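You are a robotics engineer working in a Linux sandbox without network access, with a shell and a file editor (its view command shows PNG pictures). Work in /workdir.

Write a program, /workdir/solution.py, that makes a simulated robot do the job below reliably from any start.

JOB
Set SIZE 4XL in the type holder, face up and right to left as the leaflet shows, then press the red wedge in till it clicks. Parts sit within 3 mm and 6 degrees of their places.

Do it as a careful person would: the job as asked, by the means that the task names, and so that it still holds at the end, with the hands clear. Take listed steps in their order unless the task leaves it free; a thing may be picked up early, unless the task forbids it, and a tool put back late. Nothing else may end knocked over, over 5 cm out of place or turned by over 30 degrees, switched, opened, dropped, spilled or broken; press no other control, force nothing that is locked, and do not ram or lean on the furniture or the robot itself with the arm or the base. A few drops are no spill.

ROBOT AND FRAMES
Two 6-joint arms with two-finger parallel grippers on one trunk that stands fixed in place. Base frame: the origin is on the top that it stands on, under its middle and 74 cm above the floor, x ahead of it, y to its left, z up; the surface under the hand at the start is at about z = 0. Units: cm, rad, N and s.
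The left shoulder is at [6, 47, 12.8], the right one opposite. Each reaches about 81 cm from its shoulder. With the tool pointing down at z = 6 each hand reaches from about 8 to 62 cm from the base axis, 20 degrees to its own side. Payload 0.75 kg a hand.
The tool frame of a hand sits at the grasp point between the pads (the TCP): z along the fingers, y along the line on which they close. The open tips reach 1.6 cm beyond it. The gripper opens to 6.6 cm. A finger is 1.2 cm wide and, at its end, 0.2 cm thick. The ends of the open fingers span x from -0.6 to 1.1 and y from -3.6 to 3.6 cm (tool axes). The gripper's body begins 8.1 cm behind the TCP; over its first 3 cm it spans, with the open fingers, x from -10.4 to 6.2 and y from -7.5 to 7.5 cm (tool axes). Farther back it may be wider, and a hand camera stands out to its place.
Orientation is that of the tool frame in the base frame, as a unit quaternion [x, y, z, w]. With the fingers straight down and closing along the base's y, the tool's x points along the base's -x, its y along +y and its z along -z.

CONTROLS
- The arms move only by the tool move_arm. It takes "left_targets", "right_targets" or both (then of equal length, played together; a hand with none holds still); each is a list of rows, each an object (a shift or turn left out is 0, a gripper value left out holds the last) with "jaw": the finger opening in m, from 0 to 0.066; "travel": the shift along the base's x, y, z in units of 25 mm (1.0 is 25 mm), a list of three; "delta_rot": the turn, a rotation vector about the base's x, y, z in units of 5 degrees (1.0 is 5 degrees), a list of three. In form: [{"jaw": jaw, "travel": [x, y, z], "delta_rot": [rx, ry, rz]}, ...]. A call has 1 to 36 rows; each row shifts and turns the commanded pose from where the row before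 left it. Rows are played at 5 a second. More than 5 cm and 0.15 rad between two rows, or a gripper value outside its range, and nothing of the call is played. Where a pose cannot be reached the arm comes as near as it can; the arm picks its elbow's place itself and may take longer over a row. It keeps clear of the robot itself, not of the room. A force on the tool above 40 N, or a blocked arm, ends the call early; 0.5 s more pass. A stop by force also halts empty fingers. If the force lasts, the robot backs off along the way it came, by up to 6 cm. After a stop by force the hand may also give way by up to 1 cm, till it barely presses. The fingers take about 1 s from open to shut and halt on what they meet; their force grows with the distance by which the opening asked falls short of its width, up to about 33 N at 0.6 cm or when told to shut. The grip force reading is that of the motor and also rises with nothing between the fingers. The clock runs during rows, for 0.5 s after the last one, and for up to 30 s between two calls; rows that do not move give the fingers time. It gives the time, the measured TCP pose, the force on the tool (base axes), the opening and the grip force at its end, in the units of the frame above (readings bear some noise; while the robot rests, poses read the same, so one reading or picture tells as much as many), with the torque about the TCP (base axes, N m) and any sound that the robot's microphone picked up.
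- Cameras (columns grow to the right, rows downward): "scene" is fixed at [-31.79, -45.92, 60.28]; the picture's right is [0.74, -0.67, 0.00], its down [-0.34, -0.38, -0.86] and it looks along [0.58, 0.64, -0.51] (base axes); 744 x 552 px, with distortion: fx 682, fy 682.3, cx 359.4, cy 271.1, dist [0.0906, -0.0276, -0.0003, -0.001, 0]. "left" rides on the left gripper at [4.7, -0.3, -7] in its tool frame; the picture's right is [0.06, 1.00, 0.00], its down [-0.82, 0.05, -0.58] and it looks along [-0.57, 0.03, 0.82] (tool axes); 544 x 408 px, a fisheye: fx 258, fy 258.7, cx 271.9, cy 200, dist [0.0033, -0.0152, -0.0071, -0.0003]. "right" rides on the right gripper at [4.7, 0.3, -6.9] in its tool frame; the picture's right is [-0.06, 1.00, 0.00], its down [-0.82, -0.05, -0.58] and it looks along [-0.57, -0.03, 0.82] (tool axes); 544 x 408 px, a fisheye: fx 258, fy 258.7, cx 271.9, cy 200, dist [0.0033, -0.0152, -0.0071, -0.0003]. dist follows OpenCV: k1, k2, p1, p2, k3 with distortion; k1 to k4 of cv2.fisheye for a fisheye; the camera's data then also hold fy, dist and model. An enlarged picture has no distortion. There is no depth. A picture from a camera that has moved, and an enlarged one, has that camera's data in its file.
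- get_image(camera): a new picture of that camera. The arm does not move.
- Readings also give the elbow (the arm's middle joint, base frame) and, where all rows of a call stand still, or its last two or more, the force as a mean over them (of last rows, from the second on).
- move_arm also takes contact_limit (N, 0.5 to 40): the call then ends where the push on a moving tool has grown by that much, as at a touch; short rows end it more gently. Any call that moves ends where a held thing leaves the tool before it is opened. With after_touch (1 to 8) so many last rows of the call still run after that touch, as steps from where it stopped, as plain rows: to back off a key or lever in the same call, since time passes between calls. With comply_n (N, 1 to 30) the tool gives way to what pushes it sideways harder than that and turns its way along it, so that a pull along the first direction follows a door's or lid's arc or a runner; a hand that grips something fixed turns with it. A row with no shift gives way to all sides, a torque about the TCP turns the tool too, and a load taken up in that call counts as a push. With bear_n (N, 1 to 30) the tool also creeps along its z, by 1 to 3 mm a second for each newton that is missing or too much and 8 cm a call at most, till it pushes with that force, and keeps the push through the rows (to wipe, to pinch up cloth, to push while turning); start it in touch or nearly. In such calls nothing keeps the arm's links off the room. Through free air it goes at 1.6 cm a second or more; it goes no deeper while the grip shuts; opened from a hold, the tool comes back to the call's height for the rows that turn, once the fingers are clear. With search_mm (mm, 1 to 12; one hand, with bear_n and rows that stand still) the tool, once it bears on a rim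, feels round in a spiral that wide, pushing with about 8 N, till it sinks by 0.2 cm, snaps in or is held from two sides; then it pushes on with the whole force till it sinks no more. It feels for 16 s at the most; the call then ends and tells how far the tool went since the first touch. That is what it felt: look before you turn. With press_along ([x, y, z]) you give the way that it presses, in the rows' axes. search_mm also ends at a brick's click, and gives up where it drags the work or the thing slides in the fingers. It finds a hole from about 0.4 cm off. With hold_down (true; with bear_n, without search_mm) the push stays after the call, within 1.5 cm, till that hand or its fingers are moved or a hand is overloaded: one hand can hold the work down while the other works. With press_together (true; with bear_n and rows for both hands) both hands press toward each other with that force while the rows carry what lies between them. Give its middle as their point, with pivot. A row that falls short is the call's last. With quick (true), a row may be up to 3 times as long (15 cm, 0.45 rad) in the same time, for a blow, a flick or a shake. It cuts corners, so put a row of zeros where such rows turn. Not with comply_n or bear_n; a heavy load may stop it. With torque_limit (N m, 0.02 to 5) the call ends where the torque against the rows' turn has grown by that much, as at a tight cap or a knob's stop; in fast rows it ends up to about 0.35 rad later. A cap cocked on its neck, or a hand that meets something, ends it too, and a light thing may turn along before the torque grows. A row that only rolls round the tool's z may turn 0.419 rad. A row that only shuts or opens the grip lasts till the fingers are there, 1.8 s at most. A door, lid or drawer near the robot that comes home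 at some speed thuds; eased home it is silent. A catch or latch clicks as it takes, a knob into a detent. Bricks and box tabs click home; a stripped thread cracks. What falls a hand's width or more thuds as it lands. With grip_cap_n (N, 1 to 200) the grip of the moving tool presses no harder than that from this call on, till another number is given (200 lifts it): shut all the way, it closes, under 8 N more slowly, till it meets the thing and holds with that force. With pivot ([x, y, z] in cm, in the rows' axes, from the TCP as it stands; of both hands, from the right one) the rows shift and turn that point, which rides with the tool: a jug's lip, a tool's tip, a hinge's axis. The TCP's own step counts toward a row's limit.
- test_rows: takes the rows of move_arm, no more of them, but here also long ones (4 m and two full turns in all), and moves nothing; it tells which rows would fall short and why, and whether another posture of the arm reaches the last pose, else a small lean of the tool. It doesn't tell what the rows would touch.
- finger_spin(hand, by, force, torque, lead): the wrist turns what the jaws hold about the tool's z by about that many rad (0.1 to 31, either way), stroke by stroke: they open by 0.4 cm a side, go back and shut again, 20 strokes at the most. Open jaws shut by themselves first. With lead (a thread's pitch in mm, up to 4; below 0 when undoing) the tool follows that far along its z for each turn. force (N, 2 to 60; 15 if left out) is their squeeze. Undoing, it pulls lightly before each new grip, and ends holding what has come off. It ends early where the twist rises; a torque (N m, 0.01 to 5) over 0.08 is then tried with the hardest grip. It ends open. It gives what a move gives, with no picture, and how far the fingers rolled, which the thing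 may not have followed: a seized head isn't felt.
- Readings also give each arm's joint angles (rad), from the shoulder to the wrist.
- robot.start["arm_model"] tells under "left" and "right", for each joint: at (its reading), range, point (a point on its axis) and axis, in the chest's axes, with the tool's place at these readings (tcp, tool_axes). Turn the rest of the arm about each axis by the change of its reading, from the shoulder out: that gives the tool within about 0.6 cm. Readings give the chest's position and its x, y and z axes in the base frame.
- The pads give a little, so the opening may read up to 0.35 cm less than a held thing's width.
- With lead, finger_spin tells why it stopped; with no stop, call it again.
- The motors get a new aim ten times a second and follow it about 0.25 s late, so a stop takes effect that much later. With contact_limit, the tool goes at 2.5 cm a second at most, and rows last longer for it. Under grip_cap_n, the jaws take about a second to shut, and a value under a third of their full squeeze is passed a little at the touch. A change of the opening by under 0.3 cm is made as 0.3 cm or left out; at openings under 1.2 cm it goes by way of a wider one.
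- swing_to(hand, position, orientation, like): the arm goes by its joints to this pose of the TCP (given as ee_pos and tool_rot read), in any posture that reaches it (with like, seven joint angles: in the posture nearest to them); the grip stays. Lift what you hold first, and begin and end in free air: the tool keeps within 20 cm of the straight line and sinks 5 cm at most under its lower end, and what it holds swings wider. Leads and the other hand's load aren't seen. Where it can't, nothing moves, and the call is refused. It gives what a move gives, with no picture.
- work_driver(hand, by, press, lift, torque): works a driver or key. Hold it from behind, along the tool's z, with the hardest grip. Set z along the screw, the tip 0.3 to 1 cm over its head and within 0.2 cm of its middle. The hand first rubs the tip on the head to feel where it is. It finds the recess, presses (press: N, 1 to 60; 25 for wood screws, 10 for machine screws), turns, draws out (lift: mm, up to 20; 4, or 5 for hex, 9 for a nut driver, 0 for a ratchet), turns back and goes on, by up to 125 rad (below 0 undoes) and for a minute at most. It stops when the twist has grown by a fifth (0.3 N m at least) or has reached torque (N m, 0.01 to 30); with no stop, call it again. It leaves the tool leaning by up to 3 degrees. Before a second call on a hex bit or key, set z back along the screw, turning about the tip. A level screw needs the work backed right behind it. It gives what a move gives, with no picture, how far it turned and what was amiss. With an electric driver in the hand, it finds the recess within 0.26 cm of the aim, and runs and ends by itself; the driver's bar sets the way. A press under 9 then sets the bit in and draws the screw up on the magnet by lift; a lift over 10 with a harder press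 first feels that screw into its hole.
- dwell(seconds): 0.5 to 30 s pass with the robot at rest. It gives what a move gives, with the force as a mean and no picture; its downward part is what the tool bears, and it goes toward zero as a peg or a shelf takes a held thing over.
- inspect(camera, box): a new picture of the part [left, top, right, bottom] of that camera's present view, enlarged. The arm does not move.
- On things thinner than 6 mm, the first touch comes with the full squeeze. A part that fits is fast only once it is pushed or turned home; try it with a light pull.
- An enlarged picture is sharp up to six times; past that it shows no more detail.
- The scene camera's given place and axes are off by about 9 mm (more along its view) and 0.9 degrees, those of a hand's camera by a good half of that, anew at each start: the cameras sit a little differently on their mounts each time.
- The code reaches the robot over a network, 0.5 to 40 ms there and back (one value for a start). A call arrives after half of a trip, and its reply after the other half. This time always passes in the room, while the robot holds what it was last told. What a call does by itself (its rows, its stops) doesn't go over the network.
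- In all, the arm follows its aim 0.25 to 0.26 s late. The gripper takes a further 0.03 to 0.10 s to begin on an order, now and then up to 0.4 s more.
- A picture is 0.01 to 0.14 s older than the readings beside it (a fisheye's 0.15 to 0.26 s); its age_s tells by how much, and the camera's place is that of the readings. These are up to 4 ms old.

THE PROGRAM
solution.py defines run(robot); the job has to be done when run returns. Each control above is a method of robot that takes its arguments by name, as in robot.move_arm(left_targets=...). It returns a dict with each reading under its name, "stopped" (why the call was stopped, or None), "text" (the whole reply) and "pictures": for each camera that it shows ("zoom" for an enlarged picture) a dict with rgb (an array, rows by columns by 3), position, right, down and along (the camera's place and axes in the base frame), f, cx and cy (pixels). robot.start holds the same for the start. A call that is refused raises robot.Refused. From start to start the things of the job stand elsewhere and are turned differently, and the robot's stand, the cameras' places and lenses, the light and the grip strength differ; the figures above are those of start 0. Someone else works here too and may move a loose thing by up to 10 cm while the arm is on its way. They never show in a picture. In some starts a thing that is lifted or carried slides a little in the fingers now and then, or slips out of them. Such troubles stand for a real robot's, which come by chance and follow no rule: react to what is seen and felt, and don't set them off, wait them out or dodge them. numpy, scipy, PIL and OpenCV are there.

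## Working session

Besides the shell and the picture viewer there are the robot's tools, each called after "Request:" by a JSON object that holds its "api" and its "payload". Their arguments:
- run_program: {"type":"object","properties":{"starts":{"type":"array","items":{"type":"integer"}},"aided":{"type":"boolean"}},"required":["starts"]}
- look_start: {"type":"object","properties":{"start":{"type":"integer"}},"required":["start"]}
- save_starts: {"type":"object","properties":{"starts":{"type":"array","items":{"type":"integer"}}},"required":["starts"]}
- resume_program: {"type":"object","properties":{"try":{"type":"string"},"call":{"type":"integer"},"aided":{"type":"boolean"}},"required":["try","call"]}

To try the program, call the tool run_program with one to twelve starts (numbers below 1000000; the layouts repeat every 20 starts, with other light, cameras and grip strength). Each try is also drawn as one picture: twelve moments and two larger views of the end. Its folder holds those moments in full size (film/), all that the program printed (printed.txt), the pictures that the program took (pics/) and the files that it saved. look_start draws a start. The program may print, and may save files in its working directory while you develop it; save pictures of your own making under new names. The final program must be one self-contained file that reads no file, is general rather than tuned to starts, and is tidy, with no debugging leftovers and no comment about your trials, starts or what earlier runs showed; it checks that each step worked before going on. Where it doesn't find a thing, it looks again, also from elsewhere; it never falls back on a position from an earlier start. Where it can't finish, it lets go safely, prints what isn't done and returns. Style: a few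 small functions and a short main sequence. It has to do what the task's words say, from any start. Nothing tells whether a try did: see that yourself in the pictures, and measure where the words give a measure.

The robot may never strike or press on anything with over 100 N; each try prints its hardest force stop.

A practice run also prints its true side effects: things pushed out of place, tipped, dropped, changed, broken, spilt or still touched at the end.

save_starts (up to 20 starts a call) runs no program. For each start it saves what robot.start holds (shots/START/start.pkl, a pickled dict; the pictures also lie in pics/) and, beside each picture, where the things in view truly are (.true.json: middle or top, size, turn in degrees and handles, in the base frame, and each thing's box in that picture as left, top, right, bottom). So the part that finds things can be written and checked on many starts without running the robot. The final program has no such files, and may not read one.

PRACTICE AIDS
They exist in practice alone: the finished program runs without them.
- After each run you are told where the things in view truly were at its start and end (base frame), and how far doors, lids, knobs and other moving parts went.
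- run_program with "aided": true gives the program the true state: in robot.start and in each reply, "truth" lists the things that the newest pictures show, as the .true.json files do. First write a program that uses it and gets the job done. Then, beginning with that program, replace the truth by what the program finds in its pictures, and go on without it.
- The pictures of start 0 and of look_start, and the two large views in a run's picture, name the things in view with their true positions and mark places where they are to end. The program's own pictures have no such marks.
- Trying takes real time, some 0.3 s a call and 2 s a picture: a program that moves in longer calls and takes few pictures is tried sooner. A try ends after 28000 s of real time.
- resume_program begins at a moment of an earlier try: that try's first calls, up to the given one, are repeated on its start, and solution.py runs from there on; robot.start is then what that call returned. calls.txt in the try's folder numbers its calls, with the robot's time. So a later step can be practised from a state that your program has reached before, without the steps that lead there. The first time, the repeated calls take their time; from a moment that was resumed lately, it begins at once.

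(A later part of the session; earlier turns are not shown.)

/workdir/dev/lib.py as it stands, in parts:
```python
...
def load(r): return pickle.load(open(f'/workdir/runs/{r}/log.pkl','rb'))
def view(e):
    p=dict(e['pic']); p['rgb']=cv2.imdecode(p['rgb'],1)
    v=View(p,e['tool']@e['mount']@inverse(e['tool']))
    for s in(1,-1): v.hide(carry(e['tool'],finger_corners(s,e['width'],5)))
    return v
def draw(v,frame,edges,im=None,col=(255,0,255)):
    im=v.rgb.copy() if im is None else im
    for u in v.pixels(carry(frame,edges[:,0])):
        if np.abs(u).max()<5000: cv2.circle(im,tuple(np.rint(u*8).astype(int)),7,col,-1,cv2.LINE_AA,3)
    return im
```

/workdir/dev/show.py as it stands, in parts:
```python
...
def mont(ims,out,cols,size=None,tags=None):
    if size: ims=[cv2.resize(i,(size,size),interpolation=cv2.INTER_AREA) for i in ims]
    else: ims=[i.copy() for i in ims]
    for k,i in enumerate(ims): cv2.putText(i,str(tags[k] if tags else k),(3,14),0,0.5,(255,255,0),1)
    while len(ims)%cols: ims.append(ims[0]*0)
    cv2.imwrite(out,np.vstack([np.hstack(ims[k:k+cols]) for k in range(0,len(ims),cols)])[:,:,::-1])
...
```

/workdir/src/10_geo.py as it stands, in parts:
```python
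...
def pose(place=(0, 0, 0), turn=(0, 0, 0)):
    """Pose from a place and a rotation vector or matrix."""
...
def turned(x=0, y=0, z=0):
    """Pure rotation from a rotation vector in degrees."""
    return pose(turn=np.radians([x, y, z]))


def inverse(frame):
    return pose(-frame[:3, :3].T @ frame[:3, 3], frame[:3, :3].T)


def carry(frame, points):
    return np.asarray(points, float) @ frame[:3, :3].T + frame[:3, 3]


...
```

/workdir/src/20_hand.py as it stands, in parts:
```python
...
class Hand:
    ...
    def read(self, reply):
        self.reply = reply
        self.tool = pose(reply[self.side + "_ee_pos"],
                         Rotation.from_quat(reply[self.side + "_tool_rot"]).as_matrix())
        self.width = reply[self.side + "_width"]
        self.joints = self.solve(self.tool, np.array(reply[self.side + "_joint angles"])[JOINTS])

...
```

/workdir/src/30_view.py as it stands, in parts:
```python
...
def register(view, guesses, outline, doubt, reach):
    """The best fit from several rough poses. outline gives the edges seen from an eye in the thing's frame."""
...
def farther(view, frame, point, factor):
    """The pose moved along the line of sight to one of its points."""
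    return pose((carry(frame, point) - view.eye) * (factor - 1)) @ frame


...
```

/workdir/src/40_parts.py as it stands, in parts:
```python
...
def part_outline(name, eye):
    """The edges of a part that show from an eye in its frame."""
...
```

```bash
cd /workdir; cat src/30_view.py src/40_parts.py
```

```text
# ---------------------------------------------------------------- pictures

class View:
    """An enlarged picture with its camera, and a mask of what is hidden in it."""

    def __init__(self, picture, correction):
        self.rgb, self.f = picture["rgb"], picture["f"]
        self.centre = np.array([picture["cx"], picture["cy"]])
        axes = Rotation.from_matrix(np.transpose([picture["right"], picture["down"], picture["along"]]))
        self.camera = correction @ pose(picture["position"], axes.as_matrix())
        self.eye = self.camera[:3, 3]
        self.logs = cv2.GaussianBlur(np.log(self.rgb.astype(np.float32) + 20), (0, 0), 0.8)
        self.shown = np.ones(self.rgb.shape[:2], np.float32)

    def pixels(self, points):
        local = (points - self.eye) @ self.camera[:3, :3]
        return local[..., :2] / np.maximum(local[..., 2:], 0.5) * self.f + self.centre

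    def hide(self, corners):
        """Mask what a convex body covers."""
        hull = cv2.convexHull(self.pixels(corners).astype(np.int32))
        cv2.fillConvexPoly(self.shown, hull, 0)
        cv2.polylines(self.shown, [hull], True, 0, 7)

    def shows(self, points):
        return sample(self.shown, self.pixels(points)[None])[0] > 0.99


def sample(image, pixels):
    return cv2.remap(image, pixels.astype(np.float32), None, cv2.INTER_LINEAR)


def along_lines(lines, gap):
    """Points on straight edges, each with its edge's direction, as an n x 2 x 3 array."""
    edges = []
    for start, end in np.array(lines, float):
        count = max(3, int(np.linalg.norm(end - start) / gap))
        edges += [(start + share * (end - start), unit(end - start)) for share in np.linspace(0, 1, count + 2)[1:-1]]
    return np.array(edges)


def cross_sections(view, frame, edges, span):
    """For each edge point: its pixel, its normal, the contrast along that normal and whether it shows."""
    points = carry(frame, edges[:, 0])
    pixels = view.pixels(points)
    tangents = unit(view.pixels(carry(frame, edges[:, 0] + 0.01 * edges[:, 1])) - pixels)
    normals = tangents[:, ::-1] * [1, -1]
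    line = pixels[:, None] + normals[:, None] * np.arange(-span - 1, span + 2)[:, None]
    colours = sum(sample(view.logs, line + tangents[:, None] * aside) for aside in (-3, -1.5, 0, 1.5, 3)) / 5
    contrast = np.linalg.norm(colours[:, 2:] - colours[:, :-2], axis=2)
    usable = sample(view.shown, line) > 0.99
    return pixels, normals, contrast * (usable[:, 2:] & usable[:, :-2]), usable[:, span + 1]


def nearest_edges(view, frame, edges, span):
    """The picture's edge next to each edge point: its pixel, its normal and a weight."""
    pixels, normals, contrast, shown = cross_sections(view, frame, edges, span + 1)
    before, here, after = contrast[:, :-2], contrast[:, 1:-1], contrast[:, 2:]
    peaks = here * (here >= before) * (here >= after) * (before * after > 0)
    steps = np.arange(-span, span + 1)
    best = np.argmax(np.minimum(peaks, 0.25) * np.exp(-(steps / span) ** 2), axis=1)
    low, peak, high = (values[np.arange(len(best)), best] for values in (before, peaks, after))
    distance = steps[best] + np.clip(0.5 * (low - high) / np.minimum(low - 2 * peak + high, -1e-6), -0.5, 0.5)
    return pixels + normals * distance[:, None], normals, np.clip((peak - 0.03) / 0.12, 0, 1) * shown, shown


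def fit(view, frame, edges, doubt, spans=(8, 6, 4, 3, 2)):
    """Refine a pose so that its edges lie on the picture's. Returns it with the share that do.

    doubt is how far the pose may be off, along and about its own axes.
    """
    change, stiffness = np.zeros(6), np.diag(4 / np.square(doubt))
    for span in spans:
        found, normals, weights, shown = nearest_edges(view, frame @ pose(change[:3], change[3:]), edges, span)

        def misses(trial):
            points = carry(frame @ pose(trial[:3], trial[3:]), edges[:, 0])
            return ((view.pixels(points) - found) * normals).sum(axis=1)

        for _ in range(3):
            miss = misses(change)
            slopes = np.array([(misses(change + 1e-4 * step) - miss) / 1e-4 for step in np.eye(6)])
            weighted = slopes * weights / (1 + (miss / (0.3 * span)) ** 2)
            change = change - np.linalg.solve(weighted @ slopes.T + stiffness, weighted @ miss + stiffness @ change)
    agree = weights * (np.abs(misses(change)) < 1.2)
    return frame @ pose(change[:3], change[3:]), agree.sum() / max(shown.sum(), len(edges) / 4)


def slide(view, frame, edges, reach):
    """Shift a pose across the view, by up to reach pixels, to where its edges meet most contrast."""
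    span = int(1.5 * reach)
    _, normals, contrast, shown = cross_sections(view, frame, edges, span)
    contrast = cv2.dilate(np.minimum(contrast, 0.2), np.ones((1, 3)))
    shifts = np.array(list(itertools.product(range(-reach, reach + 1, 2), repeat=2)))
    scores = contrast[np.arange(len(edges)), np.rint(shifts @ normals.T).astype(int) + span].mean(axis=1)
    depth = np.median((carry(frame, edges[:, 0]) - view.eye) @ view.camera[:3, 2])
    return pose(view.camera[:3, :2] @ shifts[np.argmax(scores)] * depth / view.f) @ frame, scores.max()


def register(view, guesses, outline, doubt, reach):
    """The best fit from several rough poses. outline gives the edges seen from an eye in the thing's frame."""
    def edges(frame):
        return outline(carry(inverse(frame), view.eye))

    slid = sorted((slide(view, guess, edges(guess), reach) for guess in guesses), key=lambda result: -result[1])
    return max((fit(view, frame, edges(frame), doubt) for frame, _ in slid[:6]), key=lambda result: result[1])


def farther(view, frame, point, factor):
    """The pose moved along the line of sight to one of its points."""
    return pose((carry(frame, point) - view.eye) * (factor - 1)) @ frame


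# ---------------------------------------------------------------- the fingers

TIP = 1.6    # from the TCP to the fingertips


def finger_corners(side, width, length):
    """Corners of the last part of a finger in the tool frame: four at the tip, four farther back."""
    inner = width / 2 - 0.01
    tip = np.array([(0.5, inner, TIP), (-0.5, inner, TIP), (0.5, inner + 0.155, TIP), (-0.5, inner + 0.155, TIP)])
    flare = np.array([(0.194, 0.092, -1), (-0.335, 0.092, -1), (0.194, 0.459, -1), (-0.335, 0.459, -1)])
    return np.r_[tip, tip + length * flare] * [1, side, 1]


def calibrate(hand):
    """Find from the fingertips where the hand's camera really sits."""
    hand.jaw(4)
    view = View(hand.robot.inspect(camera=hand.side, box=[190, 85, 354, 249])["pictures"]["zoom"], np.eye(4))
    view.logs = np.minimum(view.logs, np.percentile(view.logs, 3, axis=(0, 1)).astype(np.float32) + 0.7)
    fingers = [finger_corners(side, hand.width, 1.5) for side in (1, -1)]
    edges = along_lines([finger[pair] for finger in fingers for pair in ([0, 1], [0, 2], [1, 5], [2, 6])], 0.08)
    guesses = [farther(view, hand.tool, (0, 0, TIP), factor) for factor in np.arange(0.76, 1.28, 0.015)]
    seen, quality = register(view, guesses, lambda eye: edges, [1, 1, 1, .005, .005, .005], 110)
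    hand.mount = inverse(seen) @ hand.tool
    return quality


# ---------------------------------------------------------------- the parts and the holder

ROW = ["S", "I", "Z", "E", "blank", "4", "X", "L", "wedge"]    # from the holder's right end
WIDTH = {"S": 1.22, "I": 0.8, "Z": 1.18, "E": 1.11, "blank": 1.0, "4": 1.31, "X": 1.37, "L": 1.1,
         "wedge": 1.8, "T": 1.43, "M": 1.6}
DEPTH, FACE, STROKE = 1.8, 2.3, 0.118
SHOULDER = {name: 2.08 for name in WIDTH} | {"blank": 2.0, "wedge": 2.2}
GLYPHS = {    # middle lines of the strokes, as (y, x)
    "S": [[(.37, .42), (.27, .54), (.02, .61), (-.22, .55), (-.32, .42), (-.28, .23), (-.15, .07), (.22, -.06),
           (.37, -.3), (.29, -.5), (0, -.57), (-.29, -.52), (-.39, -.37)]],
    "I": [[(0, -.575), (0, .575)]],
    "Z": [[(-.365, .58), (.365, .58), (-.365, -.58), (.365, -.58)]],
    "E": [[(.33, .58), (-.335, .58), (-.335, -.58), (.33, -.58)], [(-.335, .02), (.225, .02)]],
    "4": [[(.215, -.575), (.215, .575), (-.415, -.255), (.435, -.255)]],
    "X": [[(-.46, -.575), (.46, .575)], [(-.46, .575), (.46, -.575)]],
    "L": [[(-.315, .58), (-.315, -.58), (.345, -.58)]],
    "T": [[(-.485, .575), (.485, .575)], [(0, .575), (0, -.58)]],
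    "M": [[(-.57, -.58), (-.57, .58), (0, -.24), (.57, .58), (.57, -.58)]],
}
EITHER_WAY = ("I", "Z", "X", "blank", "wedge")    # the same after half a turn
FLOOR, RIM, SLOT_END = 4.6, 5.4, 5.61
WP = dict(f=.75, t=.5, r0=.6, z0=4.05, r1=.72, z1=3.85, z2=2.85)


def seat(name):
    """A part's place in the holder's frame; the row is spread evenly over the slot."""
    gap = (2 * SLOT_END - sum(WIDTH[part] for part in ROW)) / (len(ROW) + 1)
    before = sum(WIDTH[part] + gap for part in ROW[:ROW.index(name)])
    return pose((0, before + gap + WIDTH[name] / 2 - SLOT_END, FLOOR))


def box(low, high):
    return np.array(list(itertools.product(*zip(low, high))), float)


def corners(name):
    """Corners of a box round a part."""
    height = {"blank": SHOULDER["blank"], "wedge": 4.05}.get(name, FACE)
    return box((-DEPTH / 2, -WIDTH[name] / 2, 0), (DEPTH / 2, WIDTH[name] / 2, height))


def circle(radius, height):
    angles = np.linspace(0, 2 * np.pi, 25)
    return np.c_[radius * np.cos(angles), radius * np.sin(angles), np.full(25, height)]


@functools.cache
def glyph_picture(name):
    """A type's face at 200 pixels a cm, with x down the rows and y along the columns."""
    picture = np.zeros((400, 400), np.uint8)
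    for stroke in GLYPHS[name]:
        cv2.polylines(picture, [np.rint(np.array(stroke) * 200 + 200).astype(np.int32)], False, 1, int(STROKE * 400))
    return picture


@functools.cache
def glyph_edges(name):
    edges = []
    for contour in cv2.findContours(glyph_picture(name), cv2.RETR_LIST, cv2.CHAIN_APPROX_NONE)[0]:
        points = np.c_[(contour[:, 0, ::-1] - 200) / 200, np.full(len(contour), FACE)]
        edges.append(np.stack([points, unit(np.roll(points, -6, 0) - np.roll(points, 6, 0))], axis=1)[::16])
    return np.concatenate(edges)


def behind(eye, points, low, high):
    """Which points a box hides from an eye."""
    with np.errstate(divide="ignore"):
        near, far = np.sort([(low - eye) / (points - eye), (high - eye) / (points - eye)], axis=0)
    return (near.max(axis=1) < np.minimum(far.min(axis=1), 0.99)) & (far.min(axis=1) > 0)


def part_outline(name, eye):
    """The edges of a part that show from an eye in its frame."""
    half, top = WIDTH[name] / 2, SHOULDER[name]
    right = [(WP['f'], 0), (half, WP['t']), (half, top)] if name == "wedge" else [(half, 0), (half, top)]
    section = np.array([(0, y, z) for y, z in right] + [(0, -y, z) for y, z in right[::-1]])
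    following = np.roll(section, -1, axis=0)
    facing = (unit(np.cross(following - section, (1, 0, 0))) * unit(eye - section)).sum(axis=1)
    ends, lines = np.array([(DEPTH / 2, 0, 0), (-DEPTH / 2, 0, 0)]), []
    for index, (start, end) in enumerate(zip(section, following)):
        candidates = [(start + ends, facing[index], facing[index - 1])]
        candidates += [([start + side, end + side], facing[index], unit(side) @ unit(eye - side)) for side in ends]
        for line, first, second in candidates:
            under_glyph = name in GLYPHS and line[0][2] == line[1][2] == top and min(first, second) < -0.12
            if max(first, second) > 0.05 and not under_glyph:
                lines.append(line)
    edges = along_lines(lines, 0.12)
    if name in GLYPHS and unit(eye - (0, 0, FACE))[2] > 0.2:
        edges = np.r_[edges, glyph_edges(name)]
    if name == "wedge":
        edges = edges[~behind(eye, edges[:, 0], (-.68, -.68, WP['z2']), (.68, .68, WP['z0']))]
        rings = circle(WP['r0'], WP['z0']), circle(WP['r1'], WP['z1'])
        edges = np.r_[edges, along_lines([ring[k:k + 2] for ring in rings for k in range(24)], 1)[::3]]
    return edges


def holder_outline(eye):
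    """The edges of the holder that show from an eye in its frame; those across it are sampled more densely."""
    def lengthwise(x, start, end, z):
        return [((side * x, start, z), (side * x, end, z)) for side in (1, -1)]

    def across(y, start, end, z):
        return [((side * start, y, z), (side * end, y, z)) for side in (1, -1)]

    edges = np.r_[
        along_lines(lengthwise(1.728, -6.5, 6.5, RIM) + lengthwise(1.022, -6.5, 5.6, RIM)
                    + lengthwise(0.942, 5.75, 6.55, RIM + .02) + lengthwise(3.44, -7, 7, .82)
                    + lengthwise(1.19, 7.7, 9.7, .54) + lengthwise(1.19, -9.7, -7.7, .54), 0.25),
        along_lines(across(-6.6, 0, 1.6, RIM) + across(6.6, 0, 1.6, RIM) + across(-5.69, 0, .9, RIM)
                    + across(5.696, 0, .9, RIM + .02) + across(7.52, 1.5, 3.1, .82) + across(-7.52, 1.5, 3.1, .82)
                    + across(9.77, 0, 1.1, .54) + across(-9.77, 0, 1.1, .54), 0.1)]
    return edges[~behind(eye, edges[:, 0], (-1.65, -6.55, 3.6), (1.65, 6.55, RIM - .05))]
```

```bash
cd /workdir; cat src/45_spot.py src/50_plan.py; cat dev/lib.py dev/shot.py dev/exp4.py; cat /tmp/w.py; cat dev/tab.txt | head -80
```

```text
# ---------------------------------------------------------------- spotting things in a picture

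class TopView:
    """A picture redrawn on a level plane, as greenness, warmth and brightness relative to the table."""
    SCALE = 20    # pixels a cm

    def __init__(self, view, height):
        self.view = view
        sight = view.camera[:3, 2]
        distance = (height - view.eye[2]) / sight[2]
        half = int(min(distance * 400 / view.f, 18) * self.SCALE)
        self.origin = view.eye + sight * distance - np.array([half, half, 0]) / self.SCALE
        pixels = view.pixels(self.place(np.dstack(np.mgrid[:2 * half, :2 * half][::-1])))
        red, green, blue = cv2.split(cv2.GaussianBlur(view.logs, (0, 0), 0.3 * view.f / distance / self.SCALE))
        tints = np.dstack([green - (red + blue) / 2, red - blue, (red + green + blue) / 3])
        table = tints[(tints[..., 0] > 0.1) & (tints[..., 1] < 0.45)]
        tints -= np.median(table, axis=0) if len(table) > 5000 else (0.15, 0.1, 4.6)
        self.green, self.warm, self.bright = cv2.split(sample(tints, pixels))
        self.shown = sample(view.shown, pixels) > 0.99

    def place(self, pixels):
        return self.origin + np.insert(np.array(pixels, float), 2, 0, axis=-1) / self.SCALE

    def blobs(self, mask, bridge=1):
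        """For each patch of a mask: its pose (x along its length), length, breadth and filled share."""
        mask = cv2.morphologyEx((mask & self.shown).astype(np.uint8), cv2.MORPH_OPEN, np.ones((3, 3)))
        mask = cv2.morphologyEx(mask, cv2.MORPH_CLOSE, np.ones((bridge, bridge)))
        for contour in cv2.findContours(mask, cv2.RETR_LIST, cv2.CHAIN_APPROX_NONE)[0]:
            middle, size, angle = cv2.minAreaRect(contour)
            if min(size) > 1 and cv2.contourArea(contour, True) < 0:
                frame = pose(self.place(middle)) @ turned(z=angle + 90 * (size[1] > size[0]))
                yield frame, (max(size) + 1) / self.SCALE, (min(size) + 1) / self.SCALE, \
                    cv2.contourArea(contour) / np.prod(size)

    def strokes(self):
        disc = cv2.getStructuringElement(cv2.MORPH_ELLIPSE, (13, 13))
        return (cv2.morphologyEx(self.bright, cv2.MORPH_TOPHAT, disc) > 0.4) & (self.green > -0.25)

    def grey(self):
        return (self.green < -0.08) & (self.green > -0.24) & (self.warm < 0.22) & (self.bright > -0.3)

    def red(self):
        return (self.green < -0.3) & (self.warm > 0.3)

    def brass(self):
        return (self.green > 0.02) & (self.warm > 0.55)


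def match_glyphs(view, faces):
    """For each letter, the best score and the part's pose among rough poses of a face's middle."""
    grid = np.dstack([*(np.mgrid[:40, :40] - 19.5) / 16, np.zeros((40, 40))])
    sharpness = view.f / np.linalg.norm(faces[0][:3, 3] - view.eye) / 16
    yellow = cv2.GaussianBlur(view.rgb @ np.float32([0.5, 0.5, -0.3]), (0, 0), 0.4 * sharpness)
    patches = sample(yellow, view.pixels(np.concatenate([carry(face, grid) for face in faces])))
    results = {}
    for name in GLYPHS:
        margin = int(16 - 8 * WIDTH[name])
        template = cv2.resize(glyph_picture(name).astype(np.float32), (32, 32), interpolation=cv2.INTER_AREA)
        scores = cv2.matchTemplate(patches[:, margin:-margin], cv2.GaussianBlur(template, (3, 3), 0.6)[2:-2, margin:-margin],
                                   cv2.TM_CCOEFF_NORMED)
        scores[np.arange(len(scores)) % 40 > 12] = 0
        _, score, _, (column, row) = cv2.minMaxLoc(scores)
        results[name] = score, faces[row // 40] @ pose(((row % 40 - 6) / 16, (column - 4) / 16, -FACE))
    return results


def spot_letters(top):
    """Name, score and rough pose of each standing letter."""
    for middle, length, _, _ in top.blobs(top.strokes(), bridge=3):
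        if 1.05 < length < 2.1:
            faces = [farther(top.view, middle, (0, 0, 0), factor) @ turned(z=yaw)
                     for factor in (0.86, 0.93, 1, 1.07, 1.14) for yaw in range(0, 360, 8)]
            name, (score, frame) = max(match_glyphs(top.view, faces).items(), key=lambda item: item[1][0])
            if score > 0.7:
                yield name, score, frame


# ---------------------------------------------------------------- room for the gripper

BODY = np.array([(x, y, -8.1) for x in (-3, 3) for y in (-7.5, 0, 7.5)]
                + [(x, y, z) for x, z in ((6.2, -6), (6.2, -9), (-10.4, -9.5), (-6, -8.5)) for y in (-3, 3)])
WIDE_BOX = [162, 0, 382, 220]
SIGHT = turned(y=-12) @ pose((0, 0, 0))


def clear(tool, holder=None):
    """Whether the gripper's body keeps off the table's things, the mast and the leaflet."""
    x, y, z = carry(tool, BODY).T
    leaflet = 35 if holder is None else holder[0, 3] + 16
    return bool((z > 6).all()
                and (np.hypot(x + 0.4 * np.maximum(z - 9, 0), y) > np.where(z < 12, 6.5, 4.5)).all()
                and ((z > 30) | (x < leaflet + 0.65 * z - 2)).all())


def viewpoints(hand, point, distance, holder=None):
    """Tool poses from which the camera looks down on a point, the handiest first."""
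    options = []
    for lean, yaw in itertools.product((0, 15, -15, 28), range(-180, 180, 30)):
        camera = turned(z=yaw) @ turned(y=-lean) @ DOWN
        tool = pose(point) @ camera @ turned(y=-12) @ pose((0, 0, -distance)) @ turned(y=12) @ pose((-4.7, 0, 7))
        joints = hand.posture(tool)
        if joints is not None and clear(tool, holder):
            options.append((abs(lean) / 8 + abs(joints[5] - hand.joints[5]), tool))
    return [tool for _, tool in sorted(options, key=lambda option: option[0])]

import sys,pickle,glob,cv2,numpy as np,time
sys.path.insert(0,'/workdir/dev')
from show import mont
np.set_printoptions(precision=2,suppress=True,linewidth=220)
exec(''.join(open(f).read() for f in sorted(glob.glob('/workdir/src/*.py'))))
NAME={'letter s type':'S','letter i type':'I','letter z type':'Z','letter e type':'E','figure four type':'4','letter x type':'X','letter l type':'L','letter t type':'T','letter m type':'M','blank type':'blank','locking wedge':'wedge'}
def load(r): return pickle.load(open(f'/workdir/runs/{r}/log.pkl','rb'))
def view(e):
    p=dict(e['pic']); p['rgb']=cv2.imdecode(p['rgb'],1)
    v=View(p,e['tool']@e['mount']@inverse(e['tool']))
    for s in(1,-1): v.hide(carry(e['tool'],finger_corners(s,e['width'],5)))
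    return v
def draw(v,frame,edges,im=None,col=(255,0,255)):
    im=v.rgb.copy() if im is None else im
    for u in v.pixels(carry(frame,edges[:,0])):
        if np.abs(u).max()<5000: cv2.circle(im,tuple(np.rint(u*8).astype(int)),7,col,-1,cv2.LINE_AA,3)
    return im

import pickle
LOG=[]
def shot(h,box,tag):
    r=h.robot.inspect(camera=h.side,box=box); p=r['pictures']['zoom']
    p=dict(p); p['rgb']=cv2.imencode('.png',p['rgb'])[1]
    LOG.append(dict(tag=tag,side=h.side,pic=p,tool=h.tool,width=h.width,mount=h.mount,truth=r.get('truth')))

import pickle
LOG=[]
def shot(h,box,tag):
    r=h.robot.inspect(camera=h.side,box=box); p=r['pictures']['zoom']
    p=dict(p); p['rgb']=cv2.imencode('.png',p['rgb'])[1]
    LOG.append(dict(tag=tag,side=h.side,pic=p,tool=h.tool,width=h.width,mount=h.mount,truth=r.get('truth')))
def park(h): h.move(pose((22,h.sign*33,24))@DOWN)
def run(robot):
    np.set_printoptions(precision=2,suppress=True,linewidth=200)
    L,R=Hand(robot,'left'),Hand(robot,'right')
    T={t['name']:t for t in robot.start['truth']}
    for h in(L,R):
        q=calibrate(h); print(h.side,round(q,2),h.mount[:3,3],end=' '); shot(h,[190,85,354,249],'cal'); h.jaw(6.6); park(h)
    for h,cells in((L,[(42,34),(25,34),(9,30),(9,16),(25,17),(42,17),(42,0)]),(R,[(42,-34),(25,-34),(9,-30),(9,-16),(25,-17),(42,-17),(25,0),(12,0)])):
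        for c in cells:
            v=viewpoints(h,(*c,2),30)
            if not v: print('none',c); continue
            h.move(v[0]); shot(h,WIDE_BOX,'survey'); T.update({t['name']:t for t in LOG[-1]['truth']})
        for n,t in T.items():
            if (n[-4:]=='type' or 'wedge' in n) and (t['centre'][1]>0)==(h is L) and n[7:9] not in('m ','t '):
                v=viewpoints(h,np.array(t['centre'])+[0,0,1],16)
                if not v: print('none',n); continue
                h.move(raised(v[0],4)); h.move(v[0]); shot(h,[212,30,332,150],n); h.shift((0,0,4))
        park(h)
    pickle.dump(LOG,open('log.pkl','wb'))
exec(open('/workdir/dev/lib.py').read())
from scipy.optimize import least_squares
L=[e for e in load('013_start0') if e['tag']=='locking wedge']; V=[view(e) for e in L]; F=[]
for v in V:
    g=[farther(v,pose((15.7,9.7,0))@turned(z=48+a),(0,0,2),k) for a in(-5,0,5) for k in np.arange(.85,1.16,.05)]
    f,q=register(v,g,lambda e:part_outline('wedge',e),[1,1,1,.05,.05,.1],110); F.append(f); print(q)
names=['f','t','r0','z0','r1','z1','top','w','d']
def setp(x):
    global DEPTH
    for k,a in zip(names[:6],x): WP[k]=a
    SHOULDER['wedge']=x[6]; WIDTH['wedge']=x[7]; DEPTH=x[8]
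x0=np.array([.75,.5,.6,4.05,.72,3.85,2.2,1.8,1.8])
al=along_lines
along_lines=lambda l,g: al(l,g) if g==1 else np.array([(a+s*(b-a),unit(b-a)) for a,b in np.array(l,float) for s in np.linspace(.1,.9,10)])
bh=behind
for span in(12,8,6,4,3):
    behind=lambda eye,p,lo,hi: np.zeros(len(p),bool)
    eyes=[carry(inverse(f),v.eye) for f,v in zip(F,V)]; setp(x0); M=[]
    for v,f,ey in zip(V,F,eyes):
        E=part_outline('wedge',ey); m,n,w,_=nearest_edges(v,f,E,span); M.append((m,n,w*~(bh(ey,E[:,0],(-.7,-.7,2.85),(.7,.7,4.05))&(E[:,0,2]<3))))
    def res(x):
        setp(x); out=[[(x[7]+x[8]-3.6)*200]]
        for i,(v,f,ey,(m,n,w)) in enumerate(zip(V,F,eyes,M)):
            d=x[9+6*i:][:6]; E=part_outline('wedge',ey)
            out.append(((v.pixels(carry(f@pose(d[:3],d[3:]),E[:,0]))-m)*n).sum(1)*np.sqrt(w))
        return np.concatenate(out)
    s=least_squares(res,np.r_[x0,np.zeros(36)],loss='cauchy',max_nfev=8); x0=s.x[:9]
    F=[f@pose(s.x[9+6*i:][:3],s.x[12+6*i:][:3]) for i,f in enumerate(F)]; print(dict(zip(names,x0.round(3).tolist())),np.median(abs(s.fun)))
behind=bh; along_lines=al; setp(x0)
mont([draw(v,f,part_outline('wedge',carry(inverse(f),v.eye)))[70:450,120:420] for v,f in zip(V,F)],'dev/a.png',6)
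== start 0 [30.82, 28.27, 25.88] [28.73, -2.53, 22.97] [-31.79 -45.92  60.28]
    blank type       [39.4, 30.0, 1.0]  103.0  
    figure four type [37.5, -11.5, 1.2]  95.0  
    letter e type    [39.5, 36.1, 1.2]  9.0  
    letter i type    [42.0, 26.6, 1.2]  -101.0  
    letter l type    [28.7, -14.0, 1.2]  -75.0  
    letter m type    [16.6, 31.4, 2.4]  -108.0  
    letter s type    [33.0, -24.3, 1.2]  -104.0  
    letter t type    [32.5, -8.3, 2.4]  -90.0  
    letter x type    [17.9, 35.4, 2.4]  -108.0  
    letter z type    [18.9, -9.3, 1.2]  29.0  
    locking wedge    [15.7, 9.7, 2.0] [1.8, 1.8, 4.0] -42.0  
    sample label     [39.0, 9.0, 0.1] [12.5, 4.0, 0.2] -87.0  
    type stick       [16.6, 31.4, 0.9] [12.6, 4.4, 1.7] -108.0  
    type stick       [23.0, -12.5, 0.9] [12.6, 4.4, 1.7] -90.0  
    type stick       [32.5, -12.5, 0.9] [12.6, 4.4, 1.7] -90.0  
    type stick       [32.5, 30.5, 0.9] [12.6, 4.4, 1.7] -90.0  
== start 1 [34.81, 5.96, 22.95] [29.95, -18.62, 25.64] [-31.1  -46.71  75.78]
    blank type       [18.5, 17.4, 1.0]  16.0  
    figure four type [28.2, -23.4, 2.4]  90.0  
    letter e type    [22.6, 23.5, 1.2]  -67.0  
    letter i type    [28.8, 14.0, 1.2]  142.0  
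    letter l type    [5.4, -29.3, 1.2]  -53.0  
    letter m type    [13.0, 15.5, 2.4]  -90.0  
    letter s type    [18.0, -32.9, 1.2]  132.0  
    letter t type    [28.1, -19.2, 2.4]  -90.0  
    letter x type    [13.9, 27.6, 1.2]  -120.0  
    letter z type    [3.6, -20.7, 1.2]  158.0  
    locking wedge    [7.8, -3.7, 2.0] [1.8, 1.8, 4.0] 37.0  
    sample label     [29.0, -6.0, 0.1] [12.5, 4.0, 0.2] -87.0  
    type leaflet     [45.5, 0.7, 13.3] [42.0, 19.3, 26.5] -88.0  
    type stick       [13.0, -27.5, 0.9] [12.6, 4.4, 1.7] -90.0  
    type stick       [22.5, 15.5, 0.9] [12.6, 4.4, 1.7] -90.0  
    type stick       [28.2, -23.4, 0.9] [12.6, 4.4, 1.7] -90.0  
== start 2 [31.58, 15.87, 27.85] [32.33, -14.18, 27.41] [ 5.87 78.7  33.25]
    blank type       [33.0, 18.1, 1.0]  -20.0  
    figure four type [40.8, -26.5, 2.4]  -35.0  
    letter e type    [34.7, 29.2, 1.2]  -167.0  
    letter i type    [40.0, 11.4, 1.2]  -140.0  
    letter l type    [18.6, -19.9, 1.2]  -176.0  
    letter m type    [28.0, 20.5, 2.4]  -90.0  
    letter s type    [30.4, -32.7, 1.2]  -57.0  
    letter t type    [42.8, -20.1, 2.4]  -108.0  
    letter x type    [24.0, 25.9, 1.2]  -164.0  
    letter z type    [29.3, -11.1, 1.2]  -76.0  
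    locking wedge    [17.7, 6.4, 2.0] [1.8, 1.8, 4.0] 16.0  
    sample label     [44.0, -1.0, 0.1] [12.5, 4.0, 0.2] -87.0  
    type stick       [28.0, 20.5, 0.9] [12.6, 4.4, 1.7] -90.0  
    type stick       [28.7, -19.0, 0.9] [12.6, 4.4, 1.7] -112.0  
    type stick       [37.5, 20.5, 0.9] [12.6, 4.4, 1.7] -90.0  
    type stick       [41.5, -24.1, 0.9] [12.6, 4.4, 1.7] -108.0  
== start 3 [35.26, 22.28, 23.17] [34.05, -9.31, 22.98] [-36.87  43.63  64.59]
    blank type       [29.9, 24.7, 2.2]  -96.0  
    figure four type [39.7, -16.8, 1.2]  156.0  
    letter e type    [30.4, 28.9, 2.4]  84.0  
    letter i type    [36.4, 22.6, 1.2]  161.0  
    letter l type    [26.8, -20.6, 1.2]  -165.0  
    letter m type    [23.0, 25.5, 2.4]  -90.0  
    letter s type    [39.7, -28.3, 1.2]  43.0  
    letter t type    [32.5, -13.3, 2.4]  -90.0  
    letter x type    [14.7, 28.3, 1.2]  -141.0  
    letter z type    [27.5, -10.2, 1.2]  -64.0  
    locking wedge    [15.5, 2.4, 2.0] [1.8, 1.8, 4.0] -144.0  
    sample label     [39.0, 4.0, 0.1] [12.5, 4.0, 0.2] -87.0  
    type stick       [23.0, -17.5, 0.9] [12.6, 4.4, 1.7] -90.0  
    type stick       [23.0, 25.5, 0.9] [12.6, 4.4, 1.7] -90.0  
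    type stick       [29.9, 24.7, 0.9] [12.6, 4.4, 1.7] -96.0  
    type stick       [32.5, -17.5, 0.9] [12.6, 4.4, 1.7] -90.0  
== start 4 [34.26, 23.89, 23.18] [28.61, -4.04, 27.04] [-14.76  -0.34 134.12]
    blank type       [28.9, 25.7, 1.0]  144.0  
    figure four type [31.5, -20.3, 2.4]  97.0  
    letter e type    [38.3, 30.2, 1.2]  -28.0  
    letter i type    [28.8, 21.1, 1.2]  46.0  
    letter l type    [18.2, -25.1, 1.2]  20.0  
    letter m type    [14.2, 27.0, 2.4]  -119.0  
    letter s type    [25.7, -27.8, 1.2]  9.0  
    letter t type    [31.0, -16.2, 2.4]  -83.0  
    letter x type    [16.2, 30.7, 2.4]  -119.0  
    letter z type    [13.3, -15.4, 1.2]  -40.0  
    locking wedge    [12.3, 16.1, 2.0] [1.8, 1.8, 4.0] -89.0  
```

View /workdir/start0/pics/000_scene.png

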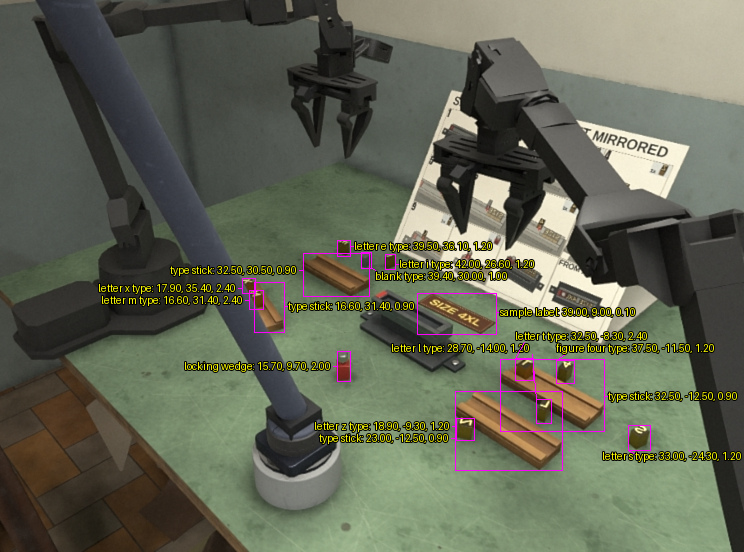

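```bash
cd /workdir; export OMP_NUM_THREADS=1; cat > /tmp/w.py <<'E'
exec(open('/workdir/dev/lib.py').read())
L=[e for e in load('013_start0') if e['tag']=='locking wedge']; V=[view(e) for e in L]; F=[]
for v in V:
    g=[farther(v,pose((15.7,9.7,0))@turned(z=48+a),(0,0,2),k) for a in(-5,0,5) for k in np.arange(.85,1.16,.05)]
    f,q=register(v,g,lambda e:part_outline('wedge',e),[1,1,1,.05,.05,.1],110); F.append(f); print(q, carry(inverse(f),v.eye))
ims=[draw(v,f,part_outline('wedge',carry(inverse(f),v.eye)))[70:450,120:420] for v,f in zip(V,F)]
mont([cv2.resize(i,None,fx=1.6,fy=1.6) for i in ims],'dev/a.png',3)
E
python /tmp/w.py; cat dev/show.py
```

```text
0.7425915377957004 [12.89 -0.56 12.32]
0.6815442341129955 [ 8.78  3.38 11.53]
0.5076045584171376 [ 9.49  9.06 12.  ]
0.6429775850272473 [ 4.22  4.73 14.05]
0.5991218519506988 [-0.29 10.94 12.42]
0.5237285614013671 [-0.32  6.28 13.26]
import sys,pickle,cv2,numpy as np
def mont(ims,out,cols,size=None,tags=None):
    if size: ims=[cv2.resize(i,(size,size),interpolation=cv2.INTER_AREA) for i in ims]
    else: ims=[i.copy() for i in ims]
    for k,i in enumerate(ims): cv2.putText(i,str(tags[k] if tags else k),(3,14),0,0.5,(255,255,0),1)
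    while len(ims)%cols: ims.append(ims[0]*0)
    cv2.imwrite(out,np.vstack([np.hstack(ims[k:k+cols]) for k in range(0,len(ims),cols)])[:,:,::-1])
def load(r): return pickle.load(open(f'runs/{r}/log.pkl','rb'))
```

View /workdir/dev/a.png

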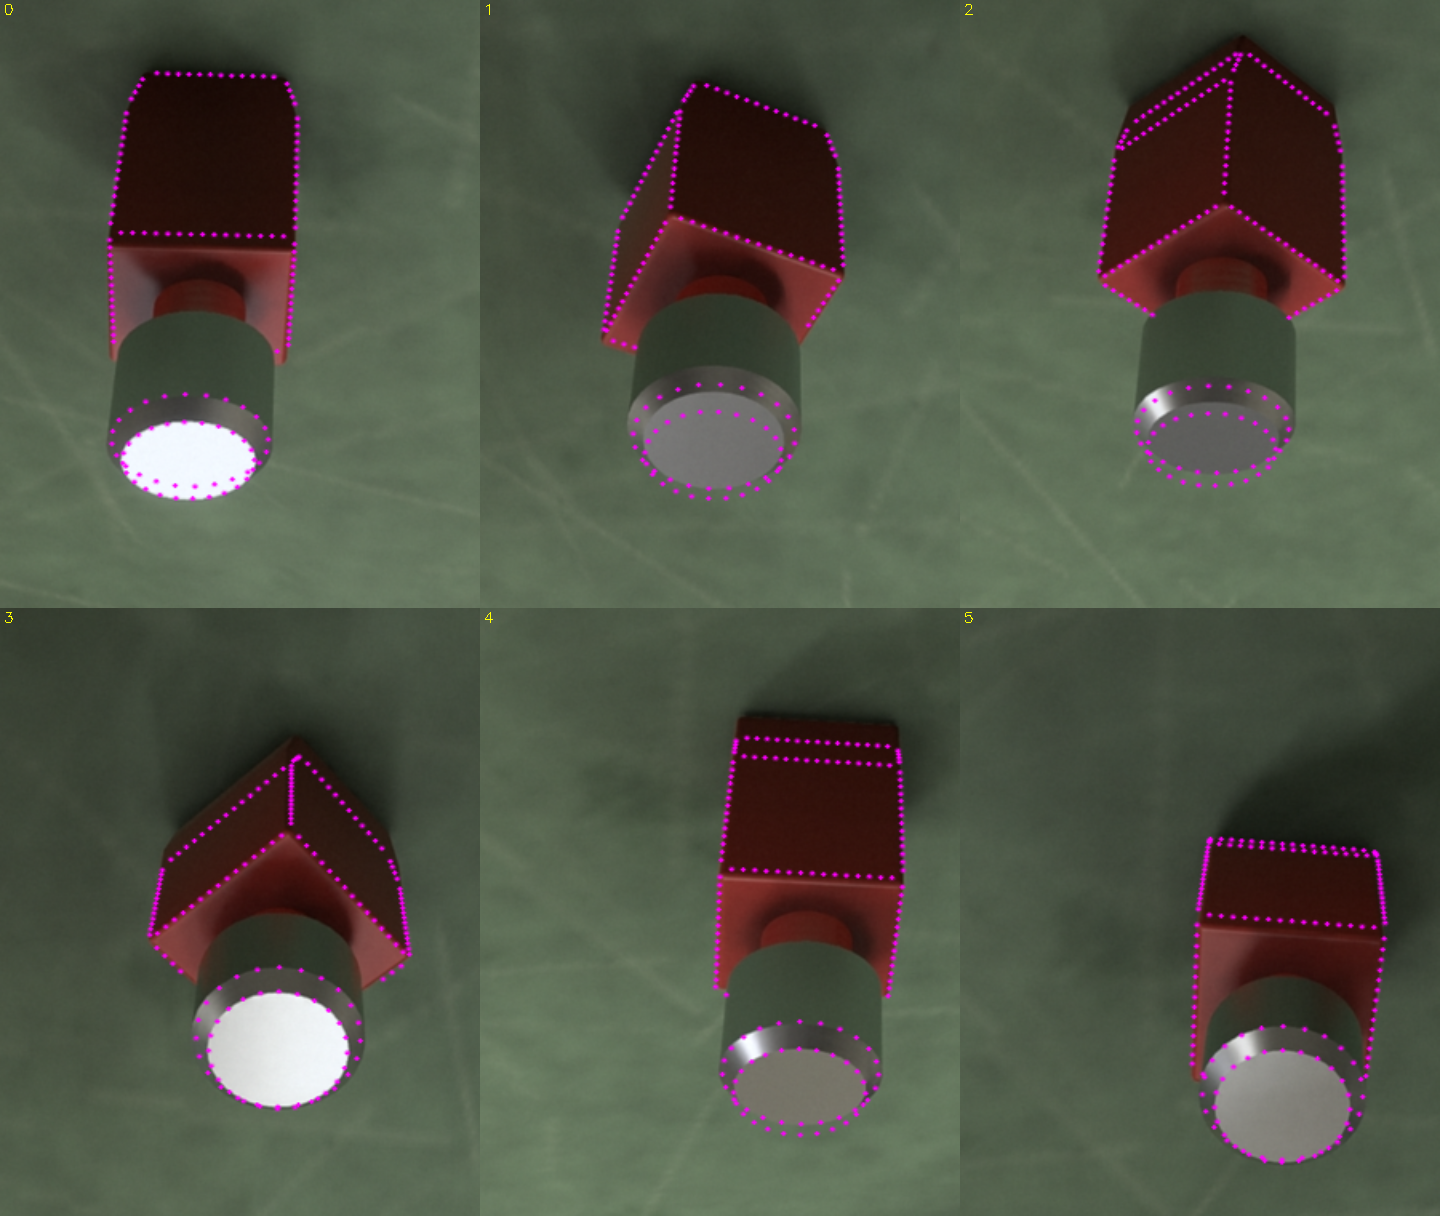

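```bash
cd /workdir; export OMP_NUM_THREADS=1; cat > /tmp/w.py <<'E'
exec(open('/workdir/dev/lib.py').read())
L=[e for e in load('013_start0') if e['tag']=='locking wedge']; V=[view(e) for e in L]
def trial(show=False,**k):
    SHOULDER['wedge']=k.pop('top'); WP.update(k); F=[];Q=[]
    for v in V:
        g=[farther(v,pose((15.7,9.7,0))@turned(z=48+a),(0,0,2),k) for a in(-5,0,5) for k in np.arange(.85,1.16,.05)]
        f,q=register(v,g,lambda e:part_outline('wedge',e),[1,1,1,.05,.05,.1],110); F.append(f); Q.append(q)
    if show:
        ims=[draw(v,f,part_outline('wedge',carry(inverse(f),v.eye)))[70:450,120:420] for v,f in zip(V,F)]
        mont([cv2.resize(i,None,fx=1.3,fy=1.3) for i in ims],'dev/a.png',3)
    return np.array(Q)
b=dict(top=2.4,f=.75,t=.5,r0=.6,z0=4.0,r1=.75,z1=3.85,z2=2.85)
best=trial(**b).mean(); print(best)
for it in range(2):
  for k,d in(('top',.05),('z0',.05),('f',.04),('t',.1),('r0',.02),('r1',.02),('z1',.05)):
    for s in(1,-1):
        c=dict(b); c[k]+=s*d; q=trial(**c).mean()
        if q>best+.003: best=q; b=c; print(k,round(b[k],2),round(q,3)); break
print(b,trial(True,**b))
E
time python /tmp/w.py
```

```text
0.7540882882977912
top 2.35 0.778
f 0.79 0.784
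r0 0.62 0.8
r1 0.77 0.815
z0 4.05 0.819
t 0.6 0.825
z1 3.9 0.859
{'top': 2.35, 'f': 0.79, 't': 0.6, 'r0': 0.62, 'z0': 4.05, 'r1': 0.77, 'z1': 3.9, 'z2': 2.85} [0.91 0.96 0.77 0.83 0.84 0.84]
real	1m4.443s
user	1m4.220s
sys	0m0.208s
```

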